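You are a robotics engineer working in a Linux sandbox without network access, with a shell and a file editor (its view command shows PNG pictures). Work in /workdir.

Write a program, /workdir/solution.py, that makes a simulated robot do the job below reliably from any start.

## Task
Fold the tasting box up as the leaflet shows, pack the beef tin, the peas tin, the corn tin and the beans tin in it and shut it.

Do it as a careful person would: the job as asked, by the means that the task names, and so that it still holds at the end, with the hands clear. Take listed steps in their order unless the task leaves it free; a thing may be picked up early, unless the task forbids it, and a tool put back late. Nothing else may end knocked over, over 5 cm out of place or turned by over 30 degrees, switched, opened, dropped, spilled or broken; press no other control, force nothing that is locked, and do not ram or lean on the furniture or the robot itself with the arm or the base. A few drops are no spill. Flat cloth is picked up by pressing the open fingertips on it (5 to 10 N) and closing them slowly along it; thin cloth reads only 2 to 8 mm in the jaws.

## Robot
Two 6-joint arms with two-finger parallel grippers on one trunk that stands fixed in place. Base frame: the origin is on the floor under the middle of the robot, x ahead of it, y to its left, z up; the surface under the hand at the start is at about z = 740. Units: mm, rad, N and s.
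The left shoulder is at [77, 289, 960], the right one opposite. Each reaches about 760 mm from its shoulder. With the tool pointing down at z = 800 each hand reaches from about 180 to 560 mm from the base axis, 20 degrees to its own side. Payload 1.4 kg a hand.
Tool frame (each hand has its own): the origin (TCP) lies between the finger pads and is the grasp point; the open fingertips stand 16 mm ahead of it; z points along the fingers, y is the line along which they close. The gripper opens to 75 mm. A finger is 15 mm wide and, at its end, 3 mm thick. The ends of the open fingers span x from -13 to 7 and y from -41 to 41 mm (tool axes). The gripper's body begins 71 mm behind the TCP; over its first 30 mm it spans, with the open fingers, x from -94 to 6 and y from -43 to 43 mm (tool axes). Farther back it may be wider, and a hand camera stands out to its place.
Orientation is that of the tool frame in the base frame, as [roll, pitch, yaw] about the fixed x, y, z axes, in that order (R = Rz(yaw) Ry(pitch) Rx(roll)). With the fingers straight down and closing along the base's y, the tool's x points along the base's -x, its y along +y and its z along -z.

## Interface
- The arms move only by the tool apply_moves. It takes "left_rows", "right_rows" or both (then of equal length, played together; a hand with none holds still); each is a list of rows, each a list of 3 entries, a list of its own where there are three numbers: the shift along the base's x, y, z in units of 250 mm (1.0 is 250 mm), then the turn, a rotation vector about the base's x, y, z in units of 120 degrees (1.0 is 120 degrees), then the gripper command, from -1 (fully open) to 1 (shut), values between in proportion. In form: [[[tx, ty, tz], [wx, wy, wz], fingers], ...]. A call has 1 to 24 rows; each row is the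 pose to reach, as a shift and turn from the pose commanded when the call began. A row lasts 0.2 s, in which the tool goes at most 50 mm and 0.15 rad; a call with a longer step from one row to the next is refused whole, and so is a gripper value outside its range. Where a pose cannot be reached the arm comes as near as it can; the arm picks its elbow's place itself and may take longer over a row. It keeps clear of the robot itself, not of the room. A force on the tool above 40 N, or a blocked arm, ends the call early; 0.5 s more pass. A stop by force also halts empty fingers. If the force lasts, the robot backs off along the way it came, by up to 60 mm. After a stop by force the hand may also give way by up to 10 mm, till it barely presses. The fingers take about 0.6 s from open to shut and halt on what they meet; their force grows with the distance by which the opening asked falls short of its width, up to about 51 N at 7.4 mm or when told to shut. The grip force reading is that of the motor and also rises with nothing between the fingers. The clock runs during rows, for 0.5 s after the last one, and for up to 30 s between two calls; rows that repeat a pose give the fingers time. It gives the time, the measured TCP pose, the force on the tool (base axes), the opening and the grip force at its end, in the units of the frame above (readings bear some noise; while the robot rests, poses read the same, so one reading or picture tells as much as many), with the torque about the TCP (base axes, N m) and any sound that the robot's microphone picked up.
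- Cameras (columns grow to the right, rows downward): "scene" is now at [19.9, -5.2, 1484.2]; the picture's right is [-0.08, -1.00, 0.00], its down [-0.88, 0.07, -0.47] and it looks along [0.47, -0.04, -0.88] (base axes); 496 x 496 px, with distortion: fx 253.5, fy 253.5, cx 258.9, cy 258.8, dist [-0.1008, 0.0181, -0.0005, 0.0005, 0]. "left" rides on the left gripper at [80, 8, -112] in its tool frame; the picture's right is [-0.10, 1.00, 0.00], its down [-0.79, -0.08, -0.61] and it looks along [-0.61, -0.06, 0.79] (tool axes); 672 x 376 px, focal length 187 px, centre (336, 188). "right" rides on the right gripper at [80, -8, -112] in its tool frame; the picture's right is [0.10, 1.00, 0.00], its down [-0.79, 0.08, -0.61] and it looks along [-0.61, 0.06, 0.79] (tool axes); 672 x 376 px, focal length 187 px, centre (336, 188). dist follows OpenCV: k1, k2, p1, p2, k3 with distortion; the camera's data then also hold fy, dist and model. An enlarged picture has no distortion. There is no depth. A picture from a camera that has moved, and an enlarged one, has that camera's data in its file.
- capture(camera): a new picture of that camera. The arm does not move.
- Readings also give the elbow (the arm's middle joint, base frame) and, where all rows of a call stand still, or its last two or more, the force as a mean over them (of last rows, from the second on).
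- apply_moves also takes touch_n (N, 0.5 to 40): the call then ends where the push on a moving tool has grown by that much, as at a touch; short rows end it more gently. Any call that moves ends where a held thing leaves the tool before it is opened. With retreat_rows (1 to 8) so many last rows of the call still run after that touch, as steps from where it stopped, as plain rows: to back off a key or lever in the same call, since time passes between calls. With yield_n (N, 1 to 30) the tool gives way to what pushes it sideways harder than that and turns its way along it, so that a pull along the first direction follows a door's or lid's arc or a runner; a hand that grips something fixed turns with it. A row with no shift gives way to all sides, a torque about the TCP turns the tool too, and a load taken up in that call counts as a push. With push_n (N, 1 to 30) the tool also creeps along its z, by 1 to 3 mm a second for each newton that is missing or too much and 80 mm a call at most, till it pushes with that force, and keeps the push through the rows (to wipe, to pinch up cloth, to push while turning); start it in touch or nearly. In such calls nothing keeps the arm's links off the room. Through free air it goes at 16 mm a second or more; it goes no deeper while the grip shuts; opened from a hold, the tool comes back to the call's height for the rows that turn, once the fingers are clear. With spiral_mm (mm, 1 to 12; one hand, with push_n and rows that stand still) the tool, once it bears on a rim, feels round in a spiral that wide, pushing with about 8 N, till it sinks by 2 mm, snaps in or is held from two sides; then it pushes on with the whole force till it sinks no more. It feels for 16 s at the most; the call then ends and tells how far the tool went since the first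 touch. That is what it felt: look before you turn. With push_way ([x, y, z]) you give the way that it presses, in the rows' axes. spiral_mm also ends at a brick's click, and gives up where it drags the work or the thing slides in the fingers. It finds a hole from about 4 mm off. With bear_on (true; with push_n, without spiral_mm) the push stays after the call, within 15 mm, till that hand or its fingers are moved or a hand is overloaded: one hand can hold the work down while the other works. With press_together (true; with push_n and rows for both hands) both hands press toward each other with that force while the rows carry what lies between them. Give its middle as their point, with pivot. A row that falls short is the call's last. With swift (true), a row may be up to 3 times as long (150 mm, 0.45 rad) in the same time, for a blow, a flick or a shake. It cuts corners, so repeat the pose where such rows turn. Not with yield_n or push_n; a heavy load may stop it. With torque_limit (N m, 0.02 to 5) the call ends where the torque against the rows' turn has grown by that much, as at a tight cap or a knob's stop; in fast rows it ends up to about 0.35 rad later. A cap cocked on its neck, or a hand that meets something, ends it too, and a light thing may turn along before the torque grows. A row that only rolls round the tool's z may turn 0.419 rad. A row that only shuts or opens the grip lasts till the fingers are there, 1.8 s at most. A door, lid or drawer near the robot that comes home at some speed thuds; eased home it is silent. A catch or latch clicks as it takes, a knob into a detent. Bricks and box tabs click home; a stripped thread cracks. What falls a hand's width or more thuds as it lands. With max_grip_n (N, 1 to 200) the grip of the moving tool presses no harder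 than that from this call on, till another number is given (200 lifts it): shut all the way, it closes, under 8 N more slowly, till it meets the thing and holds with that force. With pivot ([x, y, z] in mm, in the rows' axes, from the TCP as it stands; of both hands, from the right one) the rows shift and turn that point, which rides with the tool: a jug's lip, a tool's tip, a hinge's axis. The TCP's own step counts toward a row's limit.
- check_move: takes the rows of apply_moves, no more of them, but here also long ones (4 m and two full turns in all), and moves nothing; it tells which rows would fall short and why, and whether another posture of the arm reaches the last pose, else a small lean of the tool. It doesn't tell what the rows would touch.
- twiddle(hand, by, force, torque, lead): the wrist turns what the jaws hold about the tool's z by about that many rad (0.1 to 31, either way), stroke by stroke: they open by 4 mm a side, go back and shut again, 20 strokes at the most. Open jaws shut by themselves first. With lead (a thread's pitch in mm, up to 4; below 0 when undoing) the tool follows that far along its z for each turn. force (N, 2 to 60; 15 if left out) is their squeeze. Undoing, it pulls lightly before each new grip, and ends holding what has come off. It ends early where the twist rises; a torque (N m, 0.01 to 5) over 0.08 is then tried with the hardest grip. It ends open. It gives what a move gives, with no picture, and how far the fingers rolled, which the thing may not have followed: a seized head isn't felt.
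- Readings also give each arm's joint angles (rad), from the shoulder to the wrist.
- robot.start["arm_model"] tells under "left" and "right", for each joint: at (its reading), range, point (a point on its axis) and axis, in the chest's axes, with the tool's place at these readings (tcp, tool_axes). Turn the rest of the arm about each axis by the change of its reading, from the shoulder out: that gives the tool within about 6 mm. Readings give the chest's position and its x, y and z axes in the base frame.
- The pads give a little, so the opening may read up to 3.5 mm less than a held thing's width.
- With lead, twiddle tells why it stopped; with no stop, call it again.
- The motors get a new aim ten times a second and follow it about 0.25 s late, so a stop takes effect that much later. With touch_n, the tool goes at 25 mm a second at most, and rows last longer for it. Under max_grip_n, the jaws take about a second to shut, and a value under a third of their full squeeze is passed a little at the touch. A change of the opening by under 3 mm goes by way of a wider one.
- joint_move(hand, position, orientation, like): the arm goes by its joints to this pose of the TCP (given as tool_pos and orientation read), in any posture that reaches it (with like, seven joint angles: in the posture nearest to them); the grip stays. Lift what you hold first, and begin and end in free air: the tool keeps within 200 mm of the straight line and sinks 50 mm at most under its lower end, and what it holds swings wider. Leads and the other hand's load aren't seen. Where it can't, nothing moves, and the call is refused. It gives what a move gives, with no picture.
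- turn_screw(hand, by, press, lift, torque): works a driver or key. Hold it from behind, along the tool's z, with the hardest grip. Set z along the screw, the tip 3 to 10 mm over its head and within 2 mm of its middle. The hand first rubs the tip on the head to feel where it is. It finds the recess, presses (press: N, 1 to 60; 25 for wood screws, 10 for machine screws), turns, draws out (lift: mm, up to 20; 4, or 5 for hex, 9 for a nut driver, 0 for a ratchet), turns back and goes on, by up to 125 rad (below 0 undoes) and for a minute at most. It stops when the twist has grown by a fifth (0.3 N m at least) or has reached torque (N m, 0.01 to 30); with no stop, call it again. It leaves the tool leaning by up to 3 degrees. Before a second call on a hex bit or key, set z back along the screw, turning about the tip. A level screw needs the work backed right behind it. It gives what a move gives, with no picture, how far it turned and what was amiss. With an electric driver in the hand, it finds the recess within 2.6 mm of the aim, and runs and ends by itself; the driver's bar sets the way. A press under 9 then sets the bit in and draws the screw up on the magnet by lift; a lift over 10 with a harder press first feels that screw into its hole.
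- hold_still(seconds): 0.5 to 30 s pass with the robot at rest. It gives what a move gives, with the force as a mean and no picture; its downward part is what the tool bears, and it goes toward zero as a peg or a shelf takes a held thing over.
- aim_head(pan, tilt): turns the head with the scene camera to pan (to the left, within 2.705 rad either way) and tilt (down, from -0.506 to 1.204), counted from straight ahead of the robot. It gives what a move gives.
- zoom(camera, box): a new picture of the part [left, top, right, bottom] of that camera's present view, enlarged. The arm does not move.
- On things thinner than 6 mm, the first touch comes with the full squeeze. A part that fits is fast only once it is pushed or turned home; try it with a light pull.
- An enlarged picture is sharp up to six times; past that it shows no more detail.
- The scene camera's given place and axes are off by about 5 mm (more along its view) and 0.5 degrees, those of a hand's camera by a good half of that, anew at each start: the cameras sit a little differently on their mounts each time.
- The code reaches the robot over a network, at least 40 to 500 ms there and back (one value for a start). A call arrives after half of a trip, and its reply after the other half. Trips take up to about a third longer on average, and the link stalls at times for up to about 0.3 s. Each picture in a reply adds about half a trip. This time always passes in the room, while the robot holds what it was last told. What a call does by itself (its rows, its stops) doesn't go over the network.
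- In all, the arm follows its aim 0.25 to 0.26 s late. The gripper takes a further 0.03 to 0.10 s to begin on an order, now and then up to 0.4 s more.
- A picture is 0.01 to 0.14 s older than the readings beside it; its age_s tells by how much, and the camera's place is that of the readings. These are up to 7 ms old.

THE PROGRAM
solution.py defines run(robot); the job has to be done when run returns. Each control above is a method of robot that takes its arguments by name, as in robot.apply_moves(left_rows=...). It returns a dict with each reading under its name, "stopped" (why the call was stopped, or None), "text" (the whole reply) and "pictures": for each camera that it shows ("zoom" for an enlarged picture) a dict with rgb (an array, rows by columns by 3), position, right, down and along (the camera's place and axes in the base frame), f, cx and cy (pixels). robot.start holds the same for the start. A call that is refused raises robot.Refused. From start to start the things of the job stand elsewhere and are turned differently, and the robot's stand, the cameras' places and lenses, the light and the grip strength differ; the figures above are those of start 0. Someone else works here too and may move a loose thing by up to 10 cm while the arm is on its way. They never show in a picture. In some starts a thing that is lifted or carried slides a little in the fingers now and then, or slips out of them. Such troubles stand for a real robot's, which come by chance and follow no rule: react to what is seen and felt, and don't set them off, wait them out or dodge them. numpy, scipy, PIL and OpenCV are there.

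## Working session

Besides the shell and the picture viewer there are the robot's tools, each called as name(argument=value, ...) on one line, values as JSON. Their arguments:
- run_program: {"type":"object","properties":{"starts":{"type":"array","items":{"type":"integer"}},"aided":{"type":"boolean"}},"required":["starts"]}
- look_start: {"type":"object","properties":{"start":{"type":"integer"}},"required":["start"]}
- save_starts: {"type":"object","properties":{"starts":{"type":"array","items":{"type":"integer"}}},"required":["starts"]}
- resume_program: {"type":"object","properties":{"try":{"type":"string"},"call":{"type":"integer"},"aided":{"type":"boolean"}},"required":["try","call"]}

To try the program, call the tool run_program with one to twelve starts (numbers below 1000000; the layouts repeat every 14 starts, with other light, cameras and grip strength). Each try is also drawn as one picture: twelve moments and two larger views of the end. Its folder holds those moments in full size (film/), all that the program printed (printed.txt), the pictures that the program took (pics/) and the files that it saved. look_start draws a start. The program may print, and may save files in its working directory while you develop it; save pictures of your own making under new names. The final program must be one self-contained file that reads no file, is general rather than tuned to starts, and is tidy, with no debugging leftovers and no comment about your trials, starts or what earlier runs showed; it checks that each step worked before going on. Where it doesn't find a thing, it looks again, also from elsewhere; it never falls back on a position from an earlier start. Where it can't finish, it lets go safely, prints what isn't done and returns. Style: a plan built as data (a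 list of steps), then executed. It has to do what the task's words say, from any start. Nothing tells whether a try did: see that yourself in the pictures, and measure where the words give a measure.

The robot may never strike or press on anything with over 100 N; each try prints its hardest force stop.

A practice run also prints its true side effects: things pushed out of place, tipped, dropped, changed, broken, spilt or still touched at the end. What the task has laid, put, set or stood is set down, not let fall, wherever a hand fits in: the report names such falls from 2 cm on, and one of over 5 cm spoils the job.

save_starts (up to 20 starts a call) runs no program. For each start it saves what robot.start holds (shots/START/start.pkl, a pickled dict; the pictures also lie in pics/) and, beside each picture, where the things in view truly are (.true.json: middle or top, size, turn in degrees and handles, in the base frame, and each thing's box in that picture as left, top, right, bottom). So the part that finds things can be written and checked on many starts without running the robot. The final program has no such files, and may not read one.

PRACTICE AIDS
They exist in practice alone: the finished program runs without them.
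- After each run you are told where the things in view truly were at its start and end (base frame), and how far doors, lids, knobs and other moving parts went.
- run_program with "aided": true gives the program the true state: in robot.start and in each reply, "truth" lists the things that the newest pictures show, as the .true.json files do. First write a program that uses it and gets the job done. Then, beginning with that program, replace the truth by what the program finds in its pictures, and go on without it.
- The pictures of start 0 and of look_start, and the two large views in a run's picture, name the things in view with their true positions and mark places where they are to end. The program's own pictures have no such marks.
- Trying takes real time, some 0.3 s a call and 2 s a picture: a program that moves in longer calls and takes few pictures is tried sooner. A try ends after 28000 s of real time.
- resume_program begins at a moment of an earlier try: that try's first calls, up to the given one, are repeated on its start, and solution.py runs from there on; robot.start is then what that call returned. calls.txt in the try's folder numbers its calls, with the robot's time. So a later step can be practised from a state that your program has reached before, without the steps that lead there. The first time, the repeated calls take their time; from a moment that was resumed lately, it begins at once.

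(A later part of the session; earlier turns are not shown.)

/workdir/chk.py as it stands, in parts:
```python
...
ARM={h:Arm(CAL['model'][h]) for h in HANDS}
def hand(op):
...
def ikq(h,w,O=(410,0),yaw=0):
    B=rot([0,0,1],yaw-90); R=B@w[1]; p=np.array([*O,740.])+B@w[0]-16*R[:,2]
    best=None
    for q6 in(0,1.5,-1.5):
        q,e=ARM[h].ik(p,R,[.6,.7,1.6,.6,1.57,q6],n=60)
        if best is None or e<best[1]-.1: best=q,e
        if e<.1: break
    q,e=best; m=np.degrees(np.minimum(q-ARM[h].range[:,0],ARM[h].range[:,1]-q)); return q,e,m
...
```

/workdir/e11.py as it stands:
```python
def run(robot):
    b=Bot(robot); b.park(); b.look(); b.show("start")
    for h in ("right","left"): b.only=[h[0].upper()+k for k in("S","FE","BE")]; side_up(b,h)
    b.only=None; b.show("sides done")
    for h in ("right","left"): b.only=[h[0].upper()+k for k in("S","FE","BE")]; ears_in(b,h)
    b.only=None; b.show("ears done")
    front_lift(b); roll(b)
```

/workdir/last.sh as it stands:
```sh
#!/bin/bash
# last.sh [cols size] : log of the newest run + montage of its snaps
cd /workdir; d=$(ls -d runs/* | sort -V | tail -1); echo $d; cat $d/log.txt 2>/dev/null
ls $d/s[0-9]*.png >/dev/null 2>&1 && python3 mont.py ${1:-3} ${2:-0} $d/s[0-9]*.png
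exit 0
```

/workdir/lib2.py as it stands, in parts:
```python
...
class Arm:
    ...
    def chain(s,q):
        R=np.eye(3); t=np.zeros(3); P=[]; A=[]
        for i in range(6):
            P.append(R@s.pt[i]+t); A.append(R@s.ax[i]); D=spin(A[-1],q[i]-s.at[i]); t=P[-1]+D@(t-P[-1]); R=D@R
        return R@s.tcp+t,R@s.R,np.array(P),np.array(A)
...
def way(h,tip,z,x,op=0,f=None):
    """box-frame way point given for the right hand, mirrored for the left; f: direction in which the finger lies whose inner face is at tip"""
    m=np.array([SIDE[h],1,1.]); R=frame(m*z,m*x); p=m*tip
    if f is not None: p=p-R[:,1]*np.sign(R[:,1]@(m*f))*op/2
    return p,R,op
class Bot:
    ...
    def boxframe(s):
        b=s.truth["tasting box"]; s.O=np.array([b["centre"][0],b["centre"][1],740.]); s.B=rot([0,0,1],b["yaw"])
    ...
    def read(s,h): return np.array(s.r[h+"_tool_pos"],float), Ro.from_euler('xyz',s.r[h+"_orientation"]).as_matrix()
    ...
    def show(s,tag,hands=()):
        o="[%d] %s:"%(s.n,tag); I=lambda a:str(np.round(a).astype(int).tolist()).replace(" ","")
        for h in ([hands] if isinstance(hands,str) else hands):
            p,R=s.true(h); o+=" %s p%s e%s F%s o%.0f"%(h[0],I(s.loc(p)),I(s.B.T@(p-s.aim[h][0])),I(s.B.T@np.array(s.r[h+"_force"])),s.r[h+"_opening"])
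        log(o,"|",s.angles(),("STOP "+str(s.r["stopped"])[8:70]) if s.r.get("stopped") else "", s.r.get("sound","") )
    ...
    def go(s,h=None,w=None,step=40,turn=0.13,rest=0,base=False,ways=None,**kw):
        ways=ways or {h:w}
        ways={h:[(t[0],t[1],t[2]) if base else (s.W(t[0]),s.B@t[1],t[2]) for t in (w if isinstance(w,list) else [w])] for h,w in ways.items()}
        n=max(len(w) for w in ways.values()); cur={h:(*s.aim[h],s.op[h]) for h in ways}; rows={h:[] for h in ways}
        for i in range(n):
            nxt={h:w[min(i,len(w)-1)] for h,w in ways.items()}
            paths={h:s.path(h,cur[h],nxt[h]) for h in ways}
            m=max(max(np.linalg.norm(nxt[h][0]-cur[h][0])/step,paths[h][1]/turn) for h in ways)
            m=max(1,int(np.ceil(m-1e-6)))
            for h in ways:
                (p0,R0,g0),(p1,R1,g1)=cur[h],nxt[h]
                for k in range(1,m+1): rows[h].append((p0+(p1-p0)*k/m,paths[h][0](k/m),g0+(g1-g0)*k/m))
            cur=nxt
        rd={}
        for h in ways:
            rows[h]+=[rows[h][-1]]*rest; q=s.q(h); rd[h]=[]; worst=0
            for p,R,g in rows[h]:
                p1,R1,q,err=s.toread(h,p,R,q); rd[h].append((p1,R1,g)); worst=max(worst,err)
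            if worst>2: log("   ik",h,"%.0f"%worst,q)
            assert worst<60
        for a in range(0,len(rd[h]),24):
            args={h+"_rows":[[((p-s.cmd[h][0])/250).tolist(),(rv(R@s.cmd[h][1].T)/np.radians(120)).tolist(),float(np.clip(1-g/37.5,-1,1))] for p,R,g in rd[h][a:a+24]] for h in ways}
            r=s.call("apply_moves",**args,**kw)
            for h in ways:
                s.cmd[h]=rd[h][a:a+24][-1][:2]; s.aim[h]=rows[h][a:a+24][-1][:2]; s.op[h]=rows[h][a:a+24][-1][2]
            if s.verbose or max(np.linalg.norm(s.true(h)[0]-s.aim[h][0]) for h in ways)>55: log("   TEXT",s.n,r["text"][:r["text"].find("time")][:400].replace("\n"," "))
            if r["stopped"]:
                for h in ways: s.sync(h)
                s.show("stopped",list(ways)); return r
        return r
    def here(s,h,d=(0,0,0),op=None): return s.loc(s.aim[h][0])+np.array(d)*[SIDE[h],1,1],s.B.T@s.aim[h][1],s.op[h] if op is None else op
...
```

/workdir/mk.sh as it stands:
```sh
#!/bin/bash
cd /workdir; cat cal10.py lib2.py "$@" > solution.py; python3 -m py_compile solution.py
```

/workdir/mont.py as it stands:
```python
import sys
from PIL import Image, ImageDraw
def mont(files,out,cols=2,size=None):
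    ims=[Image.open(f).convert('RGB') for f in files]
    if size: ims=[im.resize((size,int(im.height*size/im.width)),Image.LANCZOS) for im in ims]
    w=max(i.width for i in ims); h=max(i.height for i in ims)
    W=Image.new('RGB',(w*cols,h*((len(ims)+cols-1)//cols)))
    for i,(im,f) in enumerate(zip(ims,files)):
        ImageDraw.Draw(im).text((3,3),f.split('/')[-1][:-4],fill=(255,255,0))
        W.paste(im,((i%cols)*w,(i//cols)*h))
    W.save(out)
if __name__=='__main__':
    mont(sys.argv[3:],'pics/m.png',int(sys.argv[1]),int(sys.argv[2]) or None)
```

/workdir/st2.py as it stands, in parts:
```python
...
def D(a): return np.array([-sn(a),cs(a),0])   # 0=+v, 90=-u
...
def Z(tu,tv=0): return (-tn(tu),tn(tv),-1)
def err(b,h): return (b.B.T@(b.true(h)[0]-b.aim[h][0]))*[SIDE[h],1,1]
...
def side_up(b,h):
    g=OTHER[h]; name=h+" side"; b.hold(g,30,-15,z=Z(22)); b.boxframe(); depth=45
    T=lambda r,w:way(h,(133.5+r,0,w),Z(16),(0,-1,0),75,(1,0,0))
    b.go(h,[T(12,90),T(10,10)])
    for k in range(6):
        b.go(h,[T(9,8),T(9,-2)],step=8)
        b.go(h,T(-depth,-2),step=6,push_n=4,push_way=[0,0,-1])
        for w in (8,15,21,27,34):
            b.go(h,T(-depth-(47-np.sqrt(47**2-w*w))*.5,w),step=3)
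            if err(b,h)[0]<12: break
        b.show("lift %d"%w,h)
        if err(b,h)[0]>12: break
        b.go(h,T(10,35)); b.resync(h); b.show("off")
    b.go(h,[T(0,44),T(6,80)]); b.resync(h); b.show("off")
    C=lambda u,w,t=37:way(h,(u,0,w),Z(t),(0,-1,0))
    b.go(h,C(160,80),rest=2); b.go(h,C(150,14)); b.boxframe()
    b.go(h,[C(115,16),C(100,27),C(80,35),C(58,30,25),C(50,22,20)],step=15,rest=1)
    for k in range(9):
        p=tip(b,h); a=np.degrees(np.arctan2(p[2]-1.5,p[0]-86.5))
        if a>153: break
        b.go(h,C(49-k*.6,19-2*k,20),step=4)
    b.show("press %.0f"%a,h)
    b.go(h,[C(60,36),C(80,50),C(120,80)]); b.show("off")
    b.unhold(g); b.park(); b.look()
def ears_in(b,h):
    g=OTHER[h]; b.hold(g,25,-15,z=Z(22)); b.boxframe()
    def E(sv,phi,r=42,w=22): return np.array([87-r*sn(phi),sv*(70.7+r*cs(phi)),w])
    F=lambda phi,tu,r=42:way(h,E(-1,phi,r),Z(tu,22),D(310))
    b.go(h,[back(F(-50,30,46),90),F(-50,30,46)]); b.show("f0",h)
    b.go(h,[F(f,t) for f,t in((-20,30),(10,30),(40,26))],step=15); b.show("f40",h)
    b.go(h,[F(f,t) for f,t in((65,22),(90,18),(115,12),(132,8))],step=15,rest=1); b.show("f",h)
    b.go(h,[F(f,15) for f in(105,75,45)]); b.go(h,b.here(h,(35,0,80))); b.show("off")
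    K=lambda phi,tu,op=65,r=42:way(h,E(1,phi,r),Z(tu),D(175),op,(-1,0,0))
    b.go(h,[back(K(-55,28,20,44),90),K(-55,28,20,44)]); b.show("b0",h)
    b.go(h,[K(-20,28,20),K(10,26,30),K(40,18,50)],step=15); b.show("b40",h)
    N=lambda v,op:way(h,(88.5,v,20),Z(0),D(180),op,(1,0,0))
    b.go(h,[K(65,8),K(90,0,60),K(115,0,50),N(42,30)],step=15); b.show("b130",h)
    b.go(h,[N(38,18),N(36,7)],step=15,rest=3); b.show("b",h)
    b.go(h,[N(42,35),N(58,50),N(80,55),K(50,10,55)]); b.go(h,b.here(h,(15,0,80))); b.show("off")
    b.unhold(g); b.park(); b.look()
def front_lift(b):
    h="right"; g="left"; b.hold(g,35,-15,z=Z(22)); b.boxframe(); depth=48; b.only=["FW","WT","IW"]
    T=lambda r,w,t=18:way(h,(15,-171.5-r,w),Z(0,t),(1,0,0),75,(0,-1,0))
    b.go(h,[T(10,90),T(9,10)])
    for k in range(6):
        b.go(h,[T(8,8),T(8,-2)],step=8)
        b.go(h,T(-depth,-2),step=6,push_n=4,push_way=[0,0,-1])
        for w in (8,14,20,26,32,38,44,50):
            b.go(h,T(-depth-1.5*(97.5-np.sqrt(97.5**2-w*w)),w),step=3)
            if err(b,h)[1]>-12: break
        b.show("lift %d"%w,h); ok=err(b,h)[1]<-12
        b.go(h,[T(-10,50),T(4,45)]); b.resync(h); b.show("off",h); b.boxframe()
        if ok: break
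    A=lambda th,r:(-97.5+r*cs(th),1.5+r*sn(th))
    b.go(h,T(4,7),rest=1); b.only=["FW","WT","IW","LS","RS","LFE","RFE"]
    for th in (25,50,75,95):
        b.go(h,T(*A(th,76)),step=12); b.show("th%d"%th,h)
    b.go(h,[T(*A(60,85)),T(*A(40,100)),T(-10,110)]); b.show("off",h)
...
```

```bash
cd /workdir; ./last.sh 2 | sed 's/ box.* t0//'
```

```text
runs/029_start10
[2] start: |   
[10] lift 21: r p[58,-2,26] e[8,-2,-5] F[-1,1,-1] o75 |   
[12] off: |   
[18] lift 27: r p[50,1,32] e[2,1,-5] F[-1,-1,-2] o75 |   
[20] off: |   
[25] lift 21: r p[61,-3,25] e[12,-3,-6] F[-1,1,-1] o75 |   
[27] off: |   
[33] lift 27: r p[50,1,33] e[2,1,-5] F[0,0,-3] o75 |   
[35] off: |   
[40] lift 21: r p[59,-3,26] e[9,-3,-6] F[-1,1,-2] o75 |   
[42] off: |   
[48] lift 27: r p[49,1,33] e[1,1,-4] F[0,1,-2] o75 |   
[50] off: |   
[52] off: |   
[57] press 155: r p[48,-1,20] e[-1,-1,3] F[0,0,2] o0 |   
[58] off: |   
[70] lift 21: l p[-56,-1,26] e[-6,-1,-5] F[0,1,-1] o75 |   
[72] off: |   
[77] lift 21: l p[-58,-2,25] e[-8,-2,-6] F[0,0,-2] o74 |   
[79] off: |   
[84] lift 21: l p[-55,-2,26] e[-5,-2,-5] F[0,0,-1] o75 |   
[86] off: |   
[91] lift 21: l p[-55,-2,26] e[-5,-2,-5] F[0,0,-3] o75 |   
[93] off: |   
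[98] lift 21: l p[-59,-2,24] e[-9,-2,-7] F[1,1,-2] o75 |   
[100] off: |   
[105] lift 21: l p[-57,-2,26] e[-7,-2,-6] F[1,-1,-2] o75 |   
[107] off: |   
[109] off: |   
[114] press 156: l p[-49,-2,18] e[-1,-2,1] F[-2,-3,1] o0 |   
[115] off: |   
[119] sides done: |   
[122] f0: r p[125,-108,18] e[3,-7,-4] F[1,-1,1] o0 |   
[123] f40: r p[56,-102,25] e[-4,1,3] F[2,-1,2] o0 |   
[124] f: r p[53,-43,22] e[-3,0,0] F[3,-1,1] o0 |   
[126] off: |   
[127] b0: r p[136,94,20] e[4,-2,3] F[0,0,1] o20 |   
[128] b40: r p[80,103,18] e[-4,2,4] F[3,-7,1] o50 |   
[129] b130: r p[74,38,18] e[1,-4,-2] F[-3,6,-1] o30 |   
[130] b: r p[84,34,18] e[-1,-2,-2] F[-3,6,-2] o6 |   
   ik right 19 [0.4 1.5 0.2 1.4 1.4 0.5]
   ik right 20 [0.4 1.2 0.4 1.4 1.4 0.4]
   TEXT 132 
[132] off: |   
[139] stopped: l p[-150,-128,56] e[0,0,0] F[-1,1,1] o0 |  STOP in row 22 (left hand): the force on the tool passed its limit  
[139] f0: l p[-150,-128,56] e[0,0,0] F[-1,1,1] o0 |  STOP in row 22 (left hand): the force on the tool passed its limit  
   TEXT 140 
[140] stopped: l p[-149,-130,53] e[0,0,0] F[-8,-1,15] o0 |  STOP in row 2 (left hand): the force on the tool passed its limit a 
[140] f40: l p[-149,-130,53] e[0,0,0] F[-8,-1,15] o0 |  STOP in row 2 (left hand): the force on the tool passed its limit a 
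   TEXT 141 
[141] stopped: l p[-144,-130,53] e[0,0,0] F[2,0,2] o0 |  STOP in row 2 (left hand): the force on the tool passed its limit a 
[141] f: l p[-144,-130,53] e[0,0,0] F[2,0,2] o0 |  STOP in row 2 (left hand): the force on the tool passed its limit a 
   TEXT 142 
[142] stopped: l p[-141,-132,51] e[0,0,0] F[0,-1,4] o0 |  STOP in row 2 (left hand): the force on the tool passed its limit a 
[143] off: |   
[144] b0: l p[-135,90,18] e[-3,-5,1] F[0,-4,1] o20 |   
[145] b40: l p[-82,99,11] e[2,-1,-3] F[0,1,-1] o50 |   
[146] b130: l p[-76,38,16] e[-2,-4,-4] F[3,4,-2] o30 |   
[147] b: l p[-85,32,16] e[0,-4,-4] F[2,1,-2] o8 |   
[149] off: |   
[153] ears done: |   
[166] lift 50: r p[27,-93,57] e[12,-26,-5] F[1,-5,1] o75 | FW=3 IW=14 WT=48  
[168] off: r p[16,-142,55] e[1,-2,-2] F[-3,1,-2] o75 | IW=-1 WT=22  
[170] th25: r p[16,-116,40] e[1,-9,-6] F[-1,-3,0] o75 | FW=3 IW=6 WT=40  
[171] th50: r p[16,-94,66] e[1,-7,-5] F[-1,-2,-3] o75 | FW=21 IW=8 WT=45  
[172] th75: r p[17,-64,85] e[2,-6,-1] F[4,-4,1] o75 | FW=48 IW=8 WT=44  
[173] th95: r p[17,-54,87] e[2,-22,-1] F[3,-4,1] o75 | FW=55 IW=8 WT=45  
[174] off: r p[12,-140,117] e[-3,-15,-4] F[0,0,-1] o75 | FW=24 IW=1 WT=24  
[176] in: r p[21,-90,85] e[1,-15,0] F[1,-2,0] o0 | FW=24 IW=1 WT=24  
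[177] ph20: r p[22,-84,80] e[2,-17,-1] F[2,-3,0] o24 | FW=24 IW=1 WT=24  
[178] ph40: r p[23,-79,71] e[3,-18,-2] F[1,-2,1] o35 | FW=24 IW=1 WT=24  
[179] ph60: r p[22,-75,60] e[2,-17,-1] F[0,-2,1] o44 | FW=24 IW=1 WT=24  
[180] ph80: r p[23,-71,48] e[3,-17,0] F[1,0,2] o49 | FW=24 IW=1 WT=24  
[181] ph100: r p[23,-72,35] e[3,-17,0] F[0,0,3] o49 | FW=24 IW=1 WT=24  
[184] ph115: r p[21,-69,30] e[1,-14,1] F[2,-3,1] o41 | FW=24 IW=1 WT=24  
[185] ph130: r p[22,-74,21] e[2,-17,0] F[0,0,2] o36 | FW=24 IW=1 WT=24  
[186] ph145: r p[22,-79,15] e[2,-17,0] F[1,0,2] o29 | FW=20 IW=1 WT=24  
[187] ph160: r p[22,-81,12] e[2,-15,1] F[1,1,3] o20 | FW=16 IW=1 WT=24  
[188] ph175: r p[21,-84,10] e[1,-13,0] F[-2,2,3] o11 | FW=13 IW=1 WT=24  
```

View /workdir/pics/m.png

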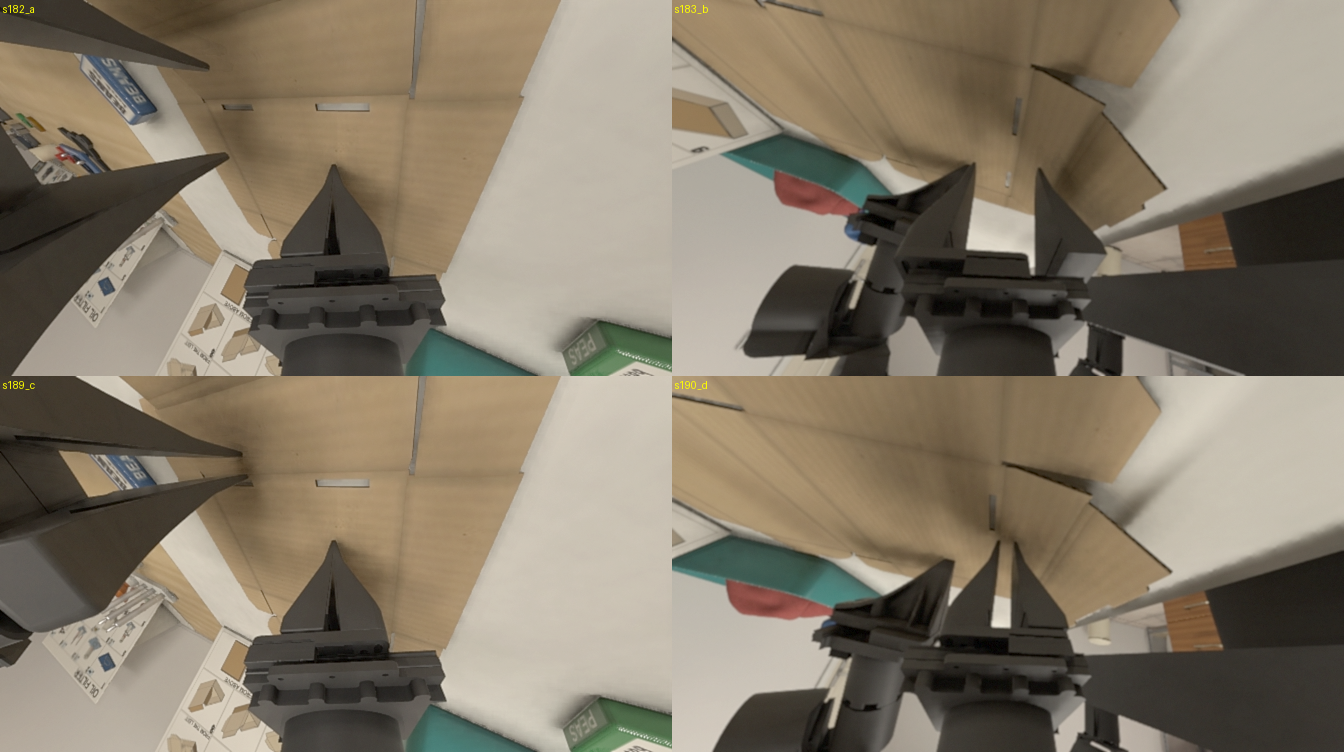

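```bash
cd /workdir
sed -n 132,143p runs/029_start10/calls.txt; ls runs/029_start10/film
cat > t3.py <<'E'
exec(open('chk.py').read()); exec(open('st2.py').read())
h='left'
w=way(h,np.array([150,-128,56]),Z(30,22),D(310))
for part,P in hand(0).items():
    X=w[0]+(P-[0,0,16])@w[1].T; print(part,X.min(0),X.max(0))
q,e,m=ikq(h,w,O=(402,38),yaw=4); print(q,e,m); print(ARM[h].chain(q)[2])
E
python3 t3.py
```

```text
132 190.7 s apply_moves
133 191.9 s apply_moves
134 192.7 s joint_move
135 194.8 s apply_moves
136 194.9 s capture
137 197.8 s apply_moves
138 198.9 s apply_moves
139 204.1 s apply_moves
140 205.2 s apply_moves
141 206.2 s apply_moves
142 207.1 s apply_moves
143 208.3 s apply_moves
00_0s.png
01_14s.png
02_40s.png
03_59s.png
04_77s.png
05_96s.png
06_116s.png
07_145s.png
08_171s.png
09_195s.png
10_239s.png
11_273s.png
f+1 [-195.5 -222.2   55.1] [-112.9 -121.2  148.5]
f-1 [-205.5 -234.1   53.4] [-122.6 -123.1  137.9]
body [-248.7 -260.9  101.1] [-101.  -124.   256.2]
cam [-310.8 -188.2  129.9] [-218.9  -82.6  194.4]
[ 0.6 -0.3  3.  -0.2  1.4 -1.6] 0.005066077048577131 [139.4  68.8   0.5  78.7  78.1  26. ]
[[  60.   300.   919.1]
 [  76.6  288.9  960. ]
 [   4.4  336.9 1209.4]
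 [ 134.8  250.2 1011.7]
 [ 196.4  209.2  972.4]
 [ 182.   211.6  921.5]]
```

View /workdir/runs/029_start10/film.png

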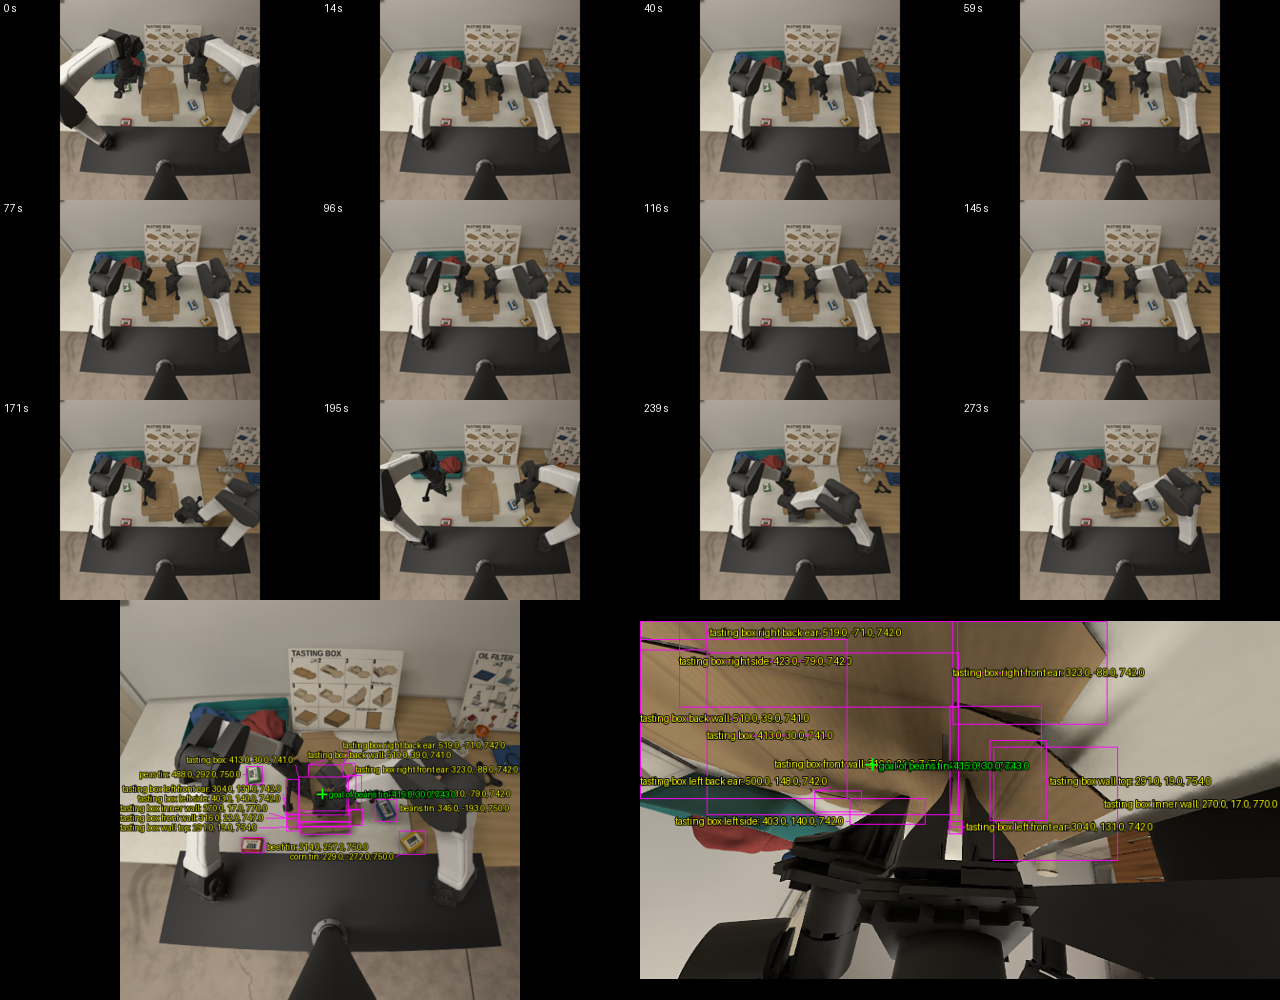

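```bash
cd /workdir
python3 - <<'E'
s=open('lib2.py').read()
s=s.replace("worst=max(worst,err)\n","worst=max(worst,err)\n                if np.minimum(q-s.arm[h].range[:,0],s.arm[h].range[:,1]-q).min()<.05: worst=max(worst,2.5)\n")
open('lib2.py','w').write(s)
s=open('st2.py').read()
s=s.replace("b.boxframe(); depth=45","b.boxframe(); depth=64").replace("Z(16),(0,-1,0),75","Z(21),(0,-1,0),75")
s=s.replace('''b.go(h,T(-depth-(47-np.sqrt(47**2-w*w))*.5,w),step=3)
            if err(b,h)[0]<12: break
        b.show("lift %d"%w,h)
        if err(b,h)[0]>12: break''','''b.go(h,T(-depth,w+2),step=3); b.show("lift %d"%w,h)
            if err(b,h)[0]<18: break
        if b.truth[name]["now"]>25: break''').replace("for w in (8,15,21,27,34):","for w in (8,15,21,27,33):")
s=s.replace("    b.go(h,[T(0,44),T(6,80)])","    else: raise SystemExit\n    b.go(h,[T(-20,44),T(0,50),T(6,80)])")
s=s.replace("Z(tu,22),D(310))","Z(tu,np.interp(phi,[10,70],[0,22])),D(315))")
s=s.replace("b.go(h,[N(42,35),N(58,50),N(80,55),K(50,10,55)]); b.go(h,b.here(h,(15,0,80)))","b.go(h,[N(42,35),N(58,50),N(78,55)]); b.go(h,way(h,(105,65,90),Z(15),D(180),55,(1,0,0)))")
s=s.replace("depth=48; b.only","depth=55; b.only").replace("for th in (25,50,75,95):","for th in (25,50,70):")
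open('st2.py','w').write(s)
E
./mk.sh st2.py e11.py
```

```text
(no output)
```

run_program(starts=[10], aided=true)

```text
start 10: the program ran to its end; ended at 203 s after 142 calls; force stops 0; side effects: tasting box is still touched; picture: runs/030_start10/film.png
truly, at the start (base frame, mm): tasting box middle [403.0, 40.0, 741.0], turned -86.0 degrees; beef tin middle [214.0, 257.0, 750.0], turned 88.0 degrees; tasting box inside top [405.0, 40.0, 743.0], turned -86.0 degrees; peas tin middle [488.0, 292.0, 750.0], turned 14.0 degrees; corn tin middle [229.0, -272.0, 750.0], turned -59.0 degrees; beans tin middle [345.0, -193.0, 750.0], turned -159.0 degrees; tasting box right front ear middle [311.0, -77.0, 741.0], turned to -0.0 degrees (shut 90.0, open 0.0); tasting box right side middle [410.0, -70.0, 741.0], turned to 0.0 degrees (shut 90.0, open 0.0); tasting box left front ear middle [296.0, 143.0, 741.0], turned to -0.0 degrees (shut 90.0, open 0.0); tasting box right back ear middle [507.0, -63.0, 741.0], turned to 0.0 degrees (shut 90.0, open 0.0); tasting box left side middle [396.0, 150.0, 741.0], turned to 0.0 degrees (shut 90.0, open 0.0); tasting box front wall middle [306.0, 33.0, 741.0], turned to -0.0 degrees (shut 90.0, open 0.0); tasting box wall top middle [279.0, 31.0, 741.0], turned to -0.0 degrees (shut 90.0, open 0.0); tasting box inner wall middle [252.0, 30.0, 741.0], turned to 0.0 degrees (shut 90.0, open 0.0); tasting box back wall middle [501.0, 46.0, 741.0], turned to -0.0 degrees (shut 90.0, open 0.0); tasting box left back ear middle [493.0, 156.0, 741.0], turned to 0.0 degrees (shut 90.0, open 0.0)
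truly, at the end (base frame, mm): tasting box middle [314.0, 128.0, 741.0], turned -87.0 degrees; beef tin middle [214.0, 258.0, 750.0], turned 89.0 degrees; tasting box inside top [315.0, 128.0, 743.0], turned -87.0 degrees; peas tin middle [488.0, 292.0, 750.0], turned 14.0 degrees; corn tin middle [229.0, -272.0, 750.0], turned -59.0 degrees; beans tin middle [345.0, -193.0, 750.0], turned -159.0 degrees; tasting box left side middle [308.0, 222.0, 764.0], turned to 70.3 degrees (shut 90.0, open 0.0); tasting box left front ear middle [228.0, 192.0, 773.0], turned to 66.5 degrees (shut 90.0, open 0.0); tasting box front wall middle [216.0, 122.0, 742.0], turned to 1.1 degrees (shut 90.0, open 0.0); tasting box left back ear middle [381.0, 201.0, 772.0], turned to 89.4 degrees (shut 90.0, open 0.0); tasting box right front ear middle [236.0, 53.0, 773.0], turned to 66.6 degrees (shut 90.0, open 0.0); tasting box wall top middle [189.0, 121.0, 742.0], turned to 0.8 degrees (shut 90.0, open 0.0); tasting box back wall middle [411.0, 133.0, 746.0], turned to 10.6 degrees (shut 90.0, open 0.0); tasting box inner wall middle [163.0, 119.0, 744.0], turned to 0.4 degrees (shut 90.0, open 0.0); tasting box right side middle [319.0, 32.0, 763.0], turned to 67.7 degrees (shut 90.0, open 0.0); tasting box right back ear middle [388.0, 61.0, 773.0], turned to 90.5 degrees (shut 90.0, open 0.0)
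truly, parts that move: tasting box right front ear turns from 90 (shut) to 0 (open) degrees: -0 at the start, -42 to 133.3 on the way, 66.6 at the end; tasting box right side turns from 90 (shut) to 0 (open) degrees: 0 at the start, 0 to 150.7 on the way, 67.7 at the end; tasting box left front ear turns from 90 (shut) to 0 (open) degrees: -0 at the start, -46.1 to 133.2 on the way, 66.5 at the end; tasting box right back ear turns from 90 (shut) to 0 (open) degrees: 0 at the start, -42 to 172 on the way, 90.5 at the end; tasting box left side turns from 90 (shut) to 0 (open) degrees: 0 at the start, 0 to 151.9 on the way, 70.3 at the end; tasting box front wall turns from 90 (shut) to 0 (open) degrees: -0 at the start, -0 to 3 on the way, 1.1 at the end; tasting box wall top turns from 90 (shut) to 0 (open) degrees: -0 at the start, -0 to 0.8 on the way, 0.8 at the end; tasting box inner wall turns from 90 (shut) to 0 (open) degrees: 0 at the start, 0 to 0.4 on the way, 0.4 at the end
```

```bash
cd /workdir; ./last.sh 2 | sed 's/ y-.. t0//'
```

```text
runs/030_start10
[2] start: |  box[0 0 1]  
   TEXT 8 
[8] lift 8: r p[88,-3,9] e[54,-3,-14] F[15,5,-3] o75 | RS=3 box[1 0 1]  
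   TEXT 9 
[9] lift 15: r p[87,-3,15] e[53,-3,-15] F[16,2,-3] o75 | RS=11 box[0 0 1]  
[10] lift 21: r p[86,-3,22] e[52,-3,-14] F[14,2,-2] o75 | RS=20 box[0 0 1]  
[11] lift 27: r p[52,-4,38] e[18,-4,-5] F[-1,1,-2] o75 | RS=8 box[0 0 1]  
[13] off: | RS=8 box[1 0 1]  
[16] lift 8: r p[87,-4,11] e[53,-4,-13] F[17,4,0] o75 | RS=14 box[1 0 1]  
[17] lift 15: r p[85,-3,17] e[51,-3,-13] F[15,2,1] o75 | RS=23 box[1 0 1]  
[18] lift 21: r p[83,-3,23] e[49,-3,-13] F[13,1,0] o75 | RS=30 box[1 0 1]  
[19] lift 27: r p[79,-3,31] e[44,-3,-11] F[13,1,2] o75 | RS=42 box[1 0 1]  
[20] lift 33: r p[58,-4,42] e[24,-4,-6] F[4,1,0] o75 | RS=73 box[1 0 1]  
[22] off: | RS=35 box[1 0 1]  
[31] press 154: r p[55,-2,17] e[9,-2,8] F[7,0,14] o0 | RBE=-42 RFE=-42 RS=151 box[0 0 1]  
[32] off: | RBE=-22 RFE=-22 RS=85 box[0 0 1]  
   TEXT 41 
   TEXT 42 
[42] lift 8: l p[-89,-4,9] e[-55,-4,-15] F[-18,2,-2] o75 | LS=6 box[0 0 1]  
   TEXT 43 
[43] lift 15: l p[-89,-3,16] e[-54,-3,-15] F[-16,2,-3] o75 | LS=14 box[0 0 1]  
[44] lift 21: l p[-86,-3,23] e[-52,-3,-13] F[-14,1,-2] o75 | LS=24 box[0 0 1]  
[45] lift 27: l p[-83,-3,31] e[-49,-3,-11] F[-13,2,2] o75 | LS=35 box[1 0 1]  
[46] lift 33: l p[-37,1,49] e[-3,1,0] F[0,2,-1] o75 | LS=11 box[0 0 1]  
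[48] off: | LS=11 box[0 0 1]  
   TEXT 50 
   TEXT 51 
[51] lift 8: l p[-88,-4,10] e[-53,-4,-14] F[-17,3,1] o75 | LS=18 box[ 0 -1  1]  
[52] lift 15: l p[-85,-4,17] e[-51,-4,-13] F[-14,0,1] o75 | LS=28 box[ 0 -1  1]  
[53] lift 21: l p[-81,-4,24] e[-47,-4,-12] F[-14,0,2] o75 | LS=38 box[ 0 -1  1]  
[54] lift 27: l p[-63,-4,36] e[-29,-4,-6] F[-7,1,4] o75 | LS=68 box[ 0 -1  1]  
[55] lift 33: l p[-55,-4,41] e[-20,-4,-7] F[-4,2,-4] o75 | LS=80 box[ 0 -1  1]  
[57] off: | LS=38 box[ 0 -1  1]  
[65] press 155: l p[-54,-3,16] e[-8,-3,5] F[-6,1,14] o0 | LBE=-46 LFE=-46 LS=152 box[0 0 1]  
[66] off: | LBE=-25 LFE=-25 LS=85 box[0 0 1]  
[70] sides done: | LBE=-25 LFE=-25 LS=85 RBE=-22 RFE=-22 RS=85 box[0 0 1]  
   ik right 2 [ 0.6  0.3  2.5  0.1  1.1 -1.9]
[73] f0: r p[125,-108,19] e[3,-8,-3] F[1,-1,1] o0 | RBE=-22 RFE=-22 RS=85 box[0 0 1]  
[74] f40: r p[62,-111,18] e[2,-8,-4] F[2,-2,2] o0 | RBE=-22 RFE=36 RS=85 box[0 0 1]  
[75] f: r p[51,-44,23] e[-5,-1,1] F[2,-2,1] o0 | RBE=-22 RFE=133 RS=80 box[0 0 1]  
[77] off: | RBE=-22 RFE=67 RS=80 box[1 0 1]  
[78] b0: r p[134,90,19] e[2,-5,1] F[1,-2,1] o20 | RBE=-22 RFE=67 RS=80 box[1 0 1]  
[79] b40: r p[81,104,17] e[-3,3,3] F[2,-6,1] o50 | RBE=48 RFE=67 RS=91 box[1 0 1]  
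[80] b130: r p[74,42,18] e[0,0,-2] F[-3,7,-1] o30 | RBE=142 RFE=67 RS=89 box[1 0 1]  
[81] b: r p[86,38,18] e[1,2,-2] F[-2,3,0] o8 | RBE=172 RFE=67 RS=90 box[2 0 1]  
   ik right 16 [0.5 1.4 0.5 1.3 1.6 0.5]
   ik right 2 [0.4 1.1 0.8 1.2 1.3 0.4]
[83] off: | RBE=91 RFE=67 RS=76 box[2 0 1]  
   ik left 12 [ 0.4  0.2  2.7  0.1  1.1 -1.9]
[91] f0: l p[-126,-108,22] e[-4,-8,0] F[0,1,1] o0 | LBE=-25 LFE=-25 LS=85 box[0 0 1]  
[92] f40: l p[-62,-112,20] e[-2,-9,-2] F[-2,-1,2] o0 | LBE=-25 LFE=36 LS=85 box[0 0 1]  
[93] f: l p[-51,-44,24] e[5,-1,2] F[-2,-2,1] o0 | LBE=-25 LFE=133 LS=79 box[-1  0  1]  
[95] off: | LBE=-25 LFE=67 LS=79 box[-1  0  1]  
[96] b0: l p[-134,91,20] e[-2,-5,3] F[0,0,1] o20 | LBE=-25 LFE=67 LS=79 box[-1  0  1]  
[97] b40: l p[-81,102,14] e[2,1,-1] F[-1,1,-1] o50 | LBE=52 LFE=67 LS=92 box[-2  0  1]  
[98] b130: l p[-75,46,19] e[-1,4,-1] F[2,5,-1] o30 | LBE=138 LFE=67 LS=92 box[-2  0  1]  
[99] b: l p[-87,40,20] e[-2,4,0] F[2,5,0] o7 | LBE=172 LFE=67 LS=91 box[-2  0  1]  
   TEXT 101 
[101] stopped: l p[-63,78,25] e[0,0,0] F[-4,-4,2] o56 | LBE=90 LFE=67 LS=92 box[-4  1  1] STOP in row 2 (left hand): the held thing left the tool; the comman 
[101] off: | LBE=90 LFE=67 LS=92 box[-4  1  1] STOP in row 2 (left hand): the held thing left the tool; the comman 
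   TEXT 102 
[102] stopped: r p[25,-32,3] e[0,0,0] F[1,-1,3] o0 | LBE=91 LFE=67 LS=89 box[-4  1  1] STOP in row 2 (left hand): the held thing left the tool; the comman 
[104] stopped: l p[-184,-42,143] e[0,0,0] F[0,-3,0] o55 r p[233,-80,141] e[0,0,0] F[0,0,1] o0 | LBE=90 LFE=66 LS=67 box[-104  -85   16] y-86 t6 STOP in row 8 (left hand): the held thing left the tool; the comman 
[105] ears done: | BW=4 FW=1 LBE=90 LFE=66 LS=67 LID=3 RBE=91 RFE=67 RS=68 box[ 0  0 16] y-86 t6 STOP in row 8 (left hand): the held thing left the tool; the comman 
   TEXT 108 
   TEXT 109 
[109] stopped: r p[64,-115,107] e[0,0,0] F[-2,1,1] o75 | FW=1 WT=1 box[1 0 1] STOP in row 2 (right hand): the arm was blocked (hand on the robot' 
   TEXT 110 
   TEXT 111 
   TEXT 112 
   TEXT 113 
   TEXT 114 
   TEXT 115 
   TEXT 116 
   TEXT 117 
   TEXT 118 
[118] lift 50: r p[64,-93,158] e[49,-33,96] F[2,-2,-1] o75 | FW=1 WT=1 box[ 3 -1  1]  
   TEXT 119 
   resync refused it found no way there; nothing moved
   TEXT 121 
[121] off: r p[54,-167,130] e[39,-28,73] F[4,-1,0] o75 | FW=1 WT=1 box[ 3 -1  1]  
   TEXT 122 
   TEXT 123 
[123] th25: r p[47,-132,156] e[32,-24,111] F[4,-1,-2] o75 | FW=1 LFE=66 LS=70 RFE=67 RS=68 WT=1 box[0 0 1]  
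   TEXT 124 
[124] th50: r p[48,-111,181] e[33,-24,110] F[4,-1,-2] o75 | FW=1 LFE=66 LS=70 RFE=67 RS=68 WT=1 box[0 0 1]  
   TEXT 125 
[125] th70: r p[49,-102,187] e[34,-37,103] F[5,-1,0] o75 | FW=1 LFE=66 LS=70 RFE=67 RS=68 WT=1 box[0 0 1]  
   TEXT 126 
[126] off: r p[48,-162,223] e[33,-36,101] F[0,0,-2] o75 | FW=1 LFE=66 LS=70 RFE=67 RS=68 WT=1 box[0 0 1]  
   TEXT 127 
   TEXT 128 
[128] in: r p[54,-110,190] e[34,-35,105] F[3,-1,-1] o0 | FW=1 LFE=66 LS=70 RFE=67 RS=68 WT=1 box[1 0 1]  
   TEXT 129 
[129] ph20: r p[57,-105,185] e[37,-37,104] F[0,-1,1] o24 | FW=1 LFE=66 LS=70 RFE=67 RS=68 WT=1 box[1 0 1]  
   TEXT 130 
[130] ph40: r p[57,-98,177] e[37,-36,105] F[-1,-1,1] o36 | FW=1 LFE=66 LS=70 RFE=67 RS=68 WT=1 box[1 0 1]  
   TEXT 131 
[131] ph60: r p[58,-94,167] e[38,-36,105] F[0,1,2] o44 | FW=1 LFE=66 LS=70 RFE=67 RS=68 WT=1 box[1 0 1]  
   TEXT 132 
[132] ph80: r p[57,-91,153] e[37,-36,105] F[0,-1,1] o49 | FW=1 LFE=66 LS=70 RFE=67 RS=68 WT=1 box[1 0 1]  
   TEXT 133 
[133] ph100: r p[57,-91,141] e[37,-37,106] F[0,0,1] o49 | FW=1 LFE=66 LS=70 RFE=67 RS=68 WT=1 box[2 0 1]  
   TEXT 136 
[136] ph115: r p[55,-89,134] e[35,-34,105] F[3,-2,0] o42 | FW=1 LFE=66 LS=70 RFE=67 RS=68 WT=1 box[2 0 1]  
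   TEXT 137 
[137] ph130: r p[56,-94,127] e[36,-37,106] F[1,-1,1] o36 | FW=1 LFE=66 LS=70 RFE=67 RS=68 WT=1 box[2 0 1]  
   TEXT 138 
[138] ph145: r p[57,-99,119] e[37,-37,105] F[-1,0,1] o29 | FW=1 LFE=66 LS=70 RFE=67 RS=68 WT=1 box[2 0 1]  
   TEXT 139 
[139] ph160: r p[57,-103,115] e[37,-37,104] F[-1,2,0] o20 | FW=1 LFE=66 LS=70 RFE=67 RS=68 WT=1 box[2 0 1]  
   TEXT 140 
[140] ph175: r p[57,-109,113] e[37,-38,103] F[-2,3,0] o11 | FW=1 LFE=66 LS=70 RFE=67 RS=68 WT=1 box[2 0 1]  
```

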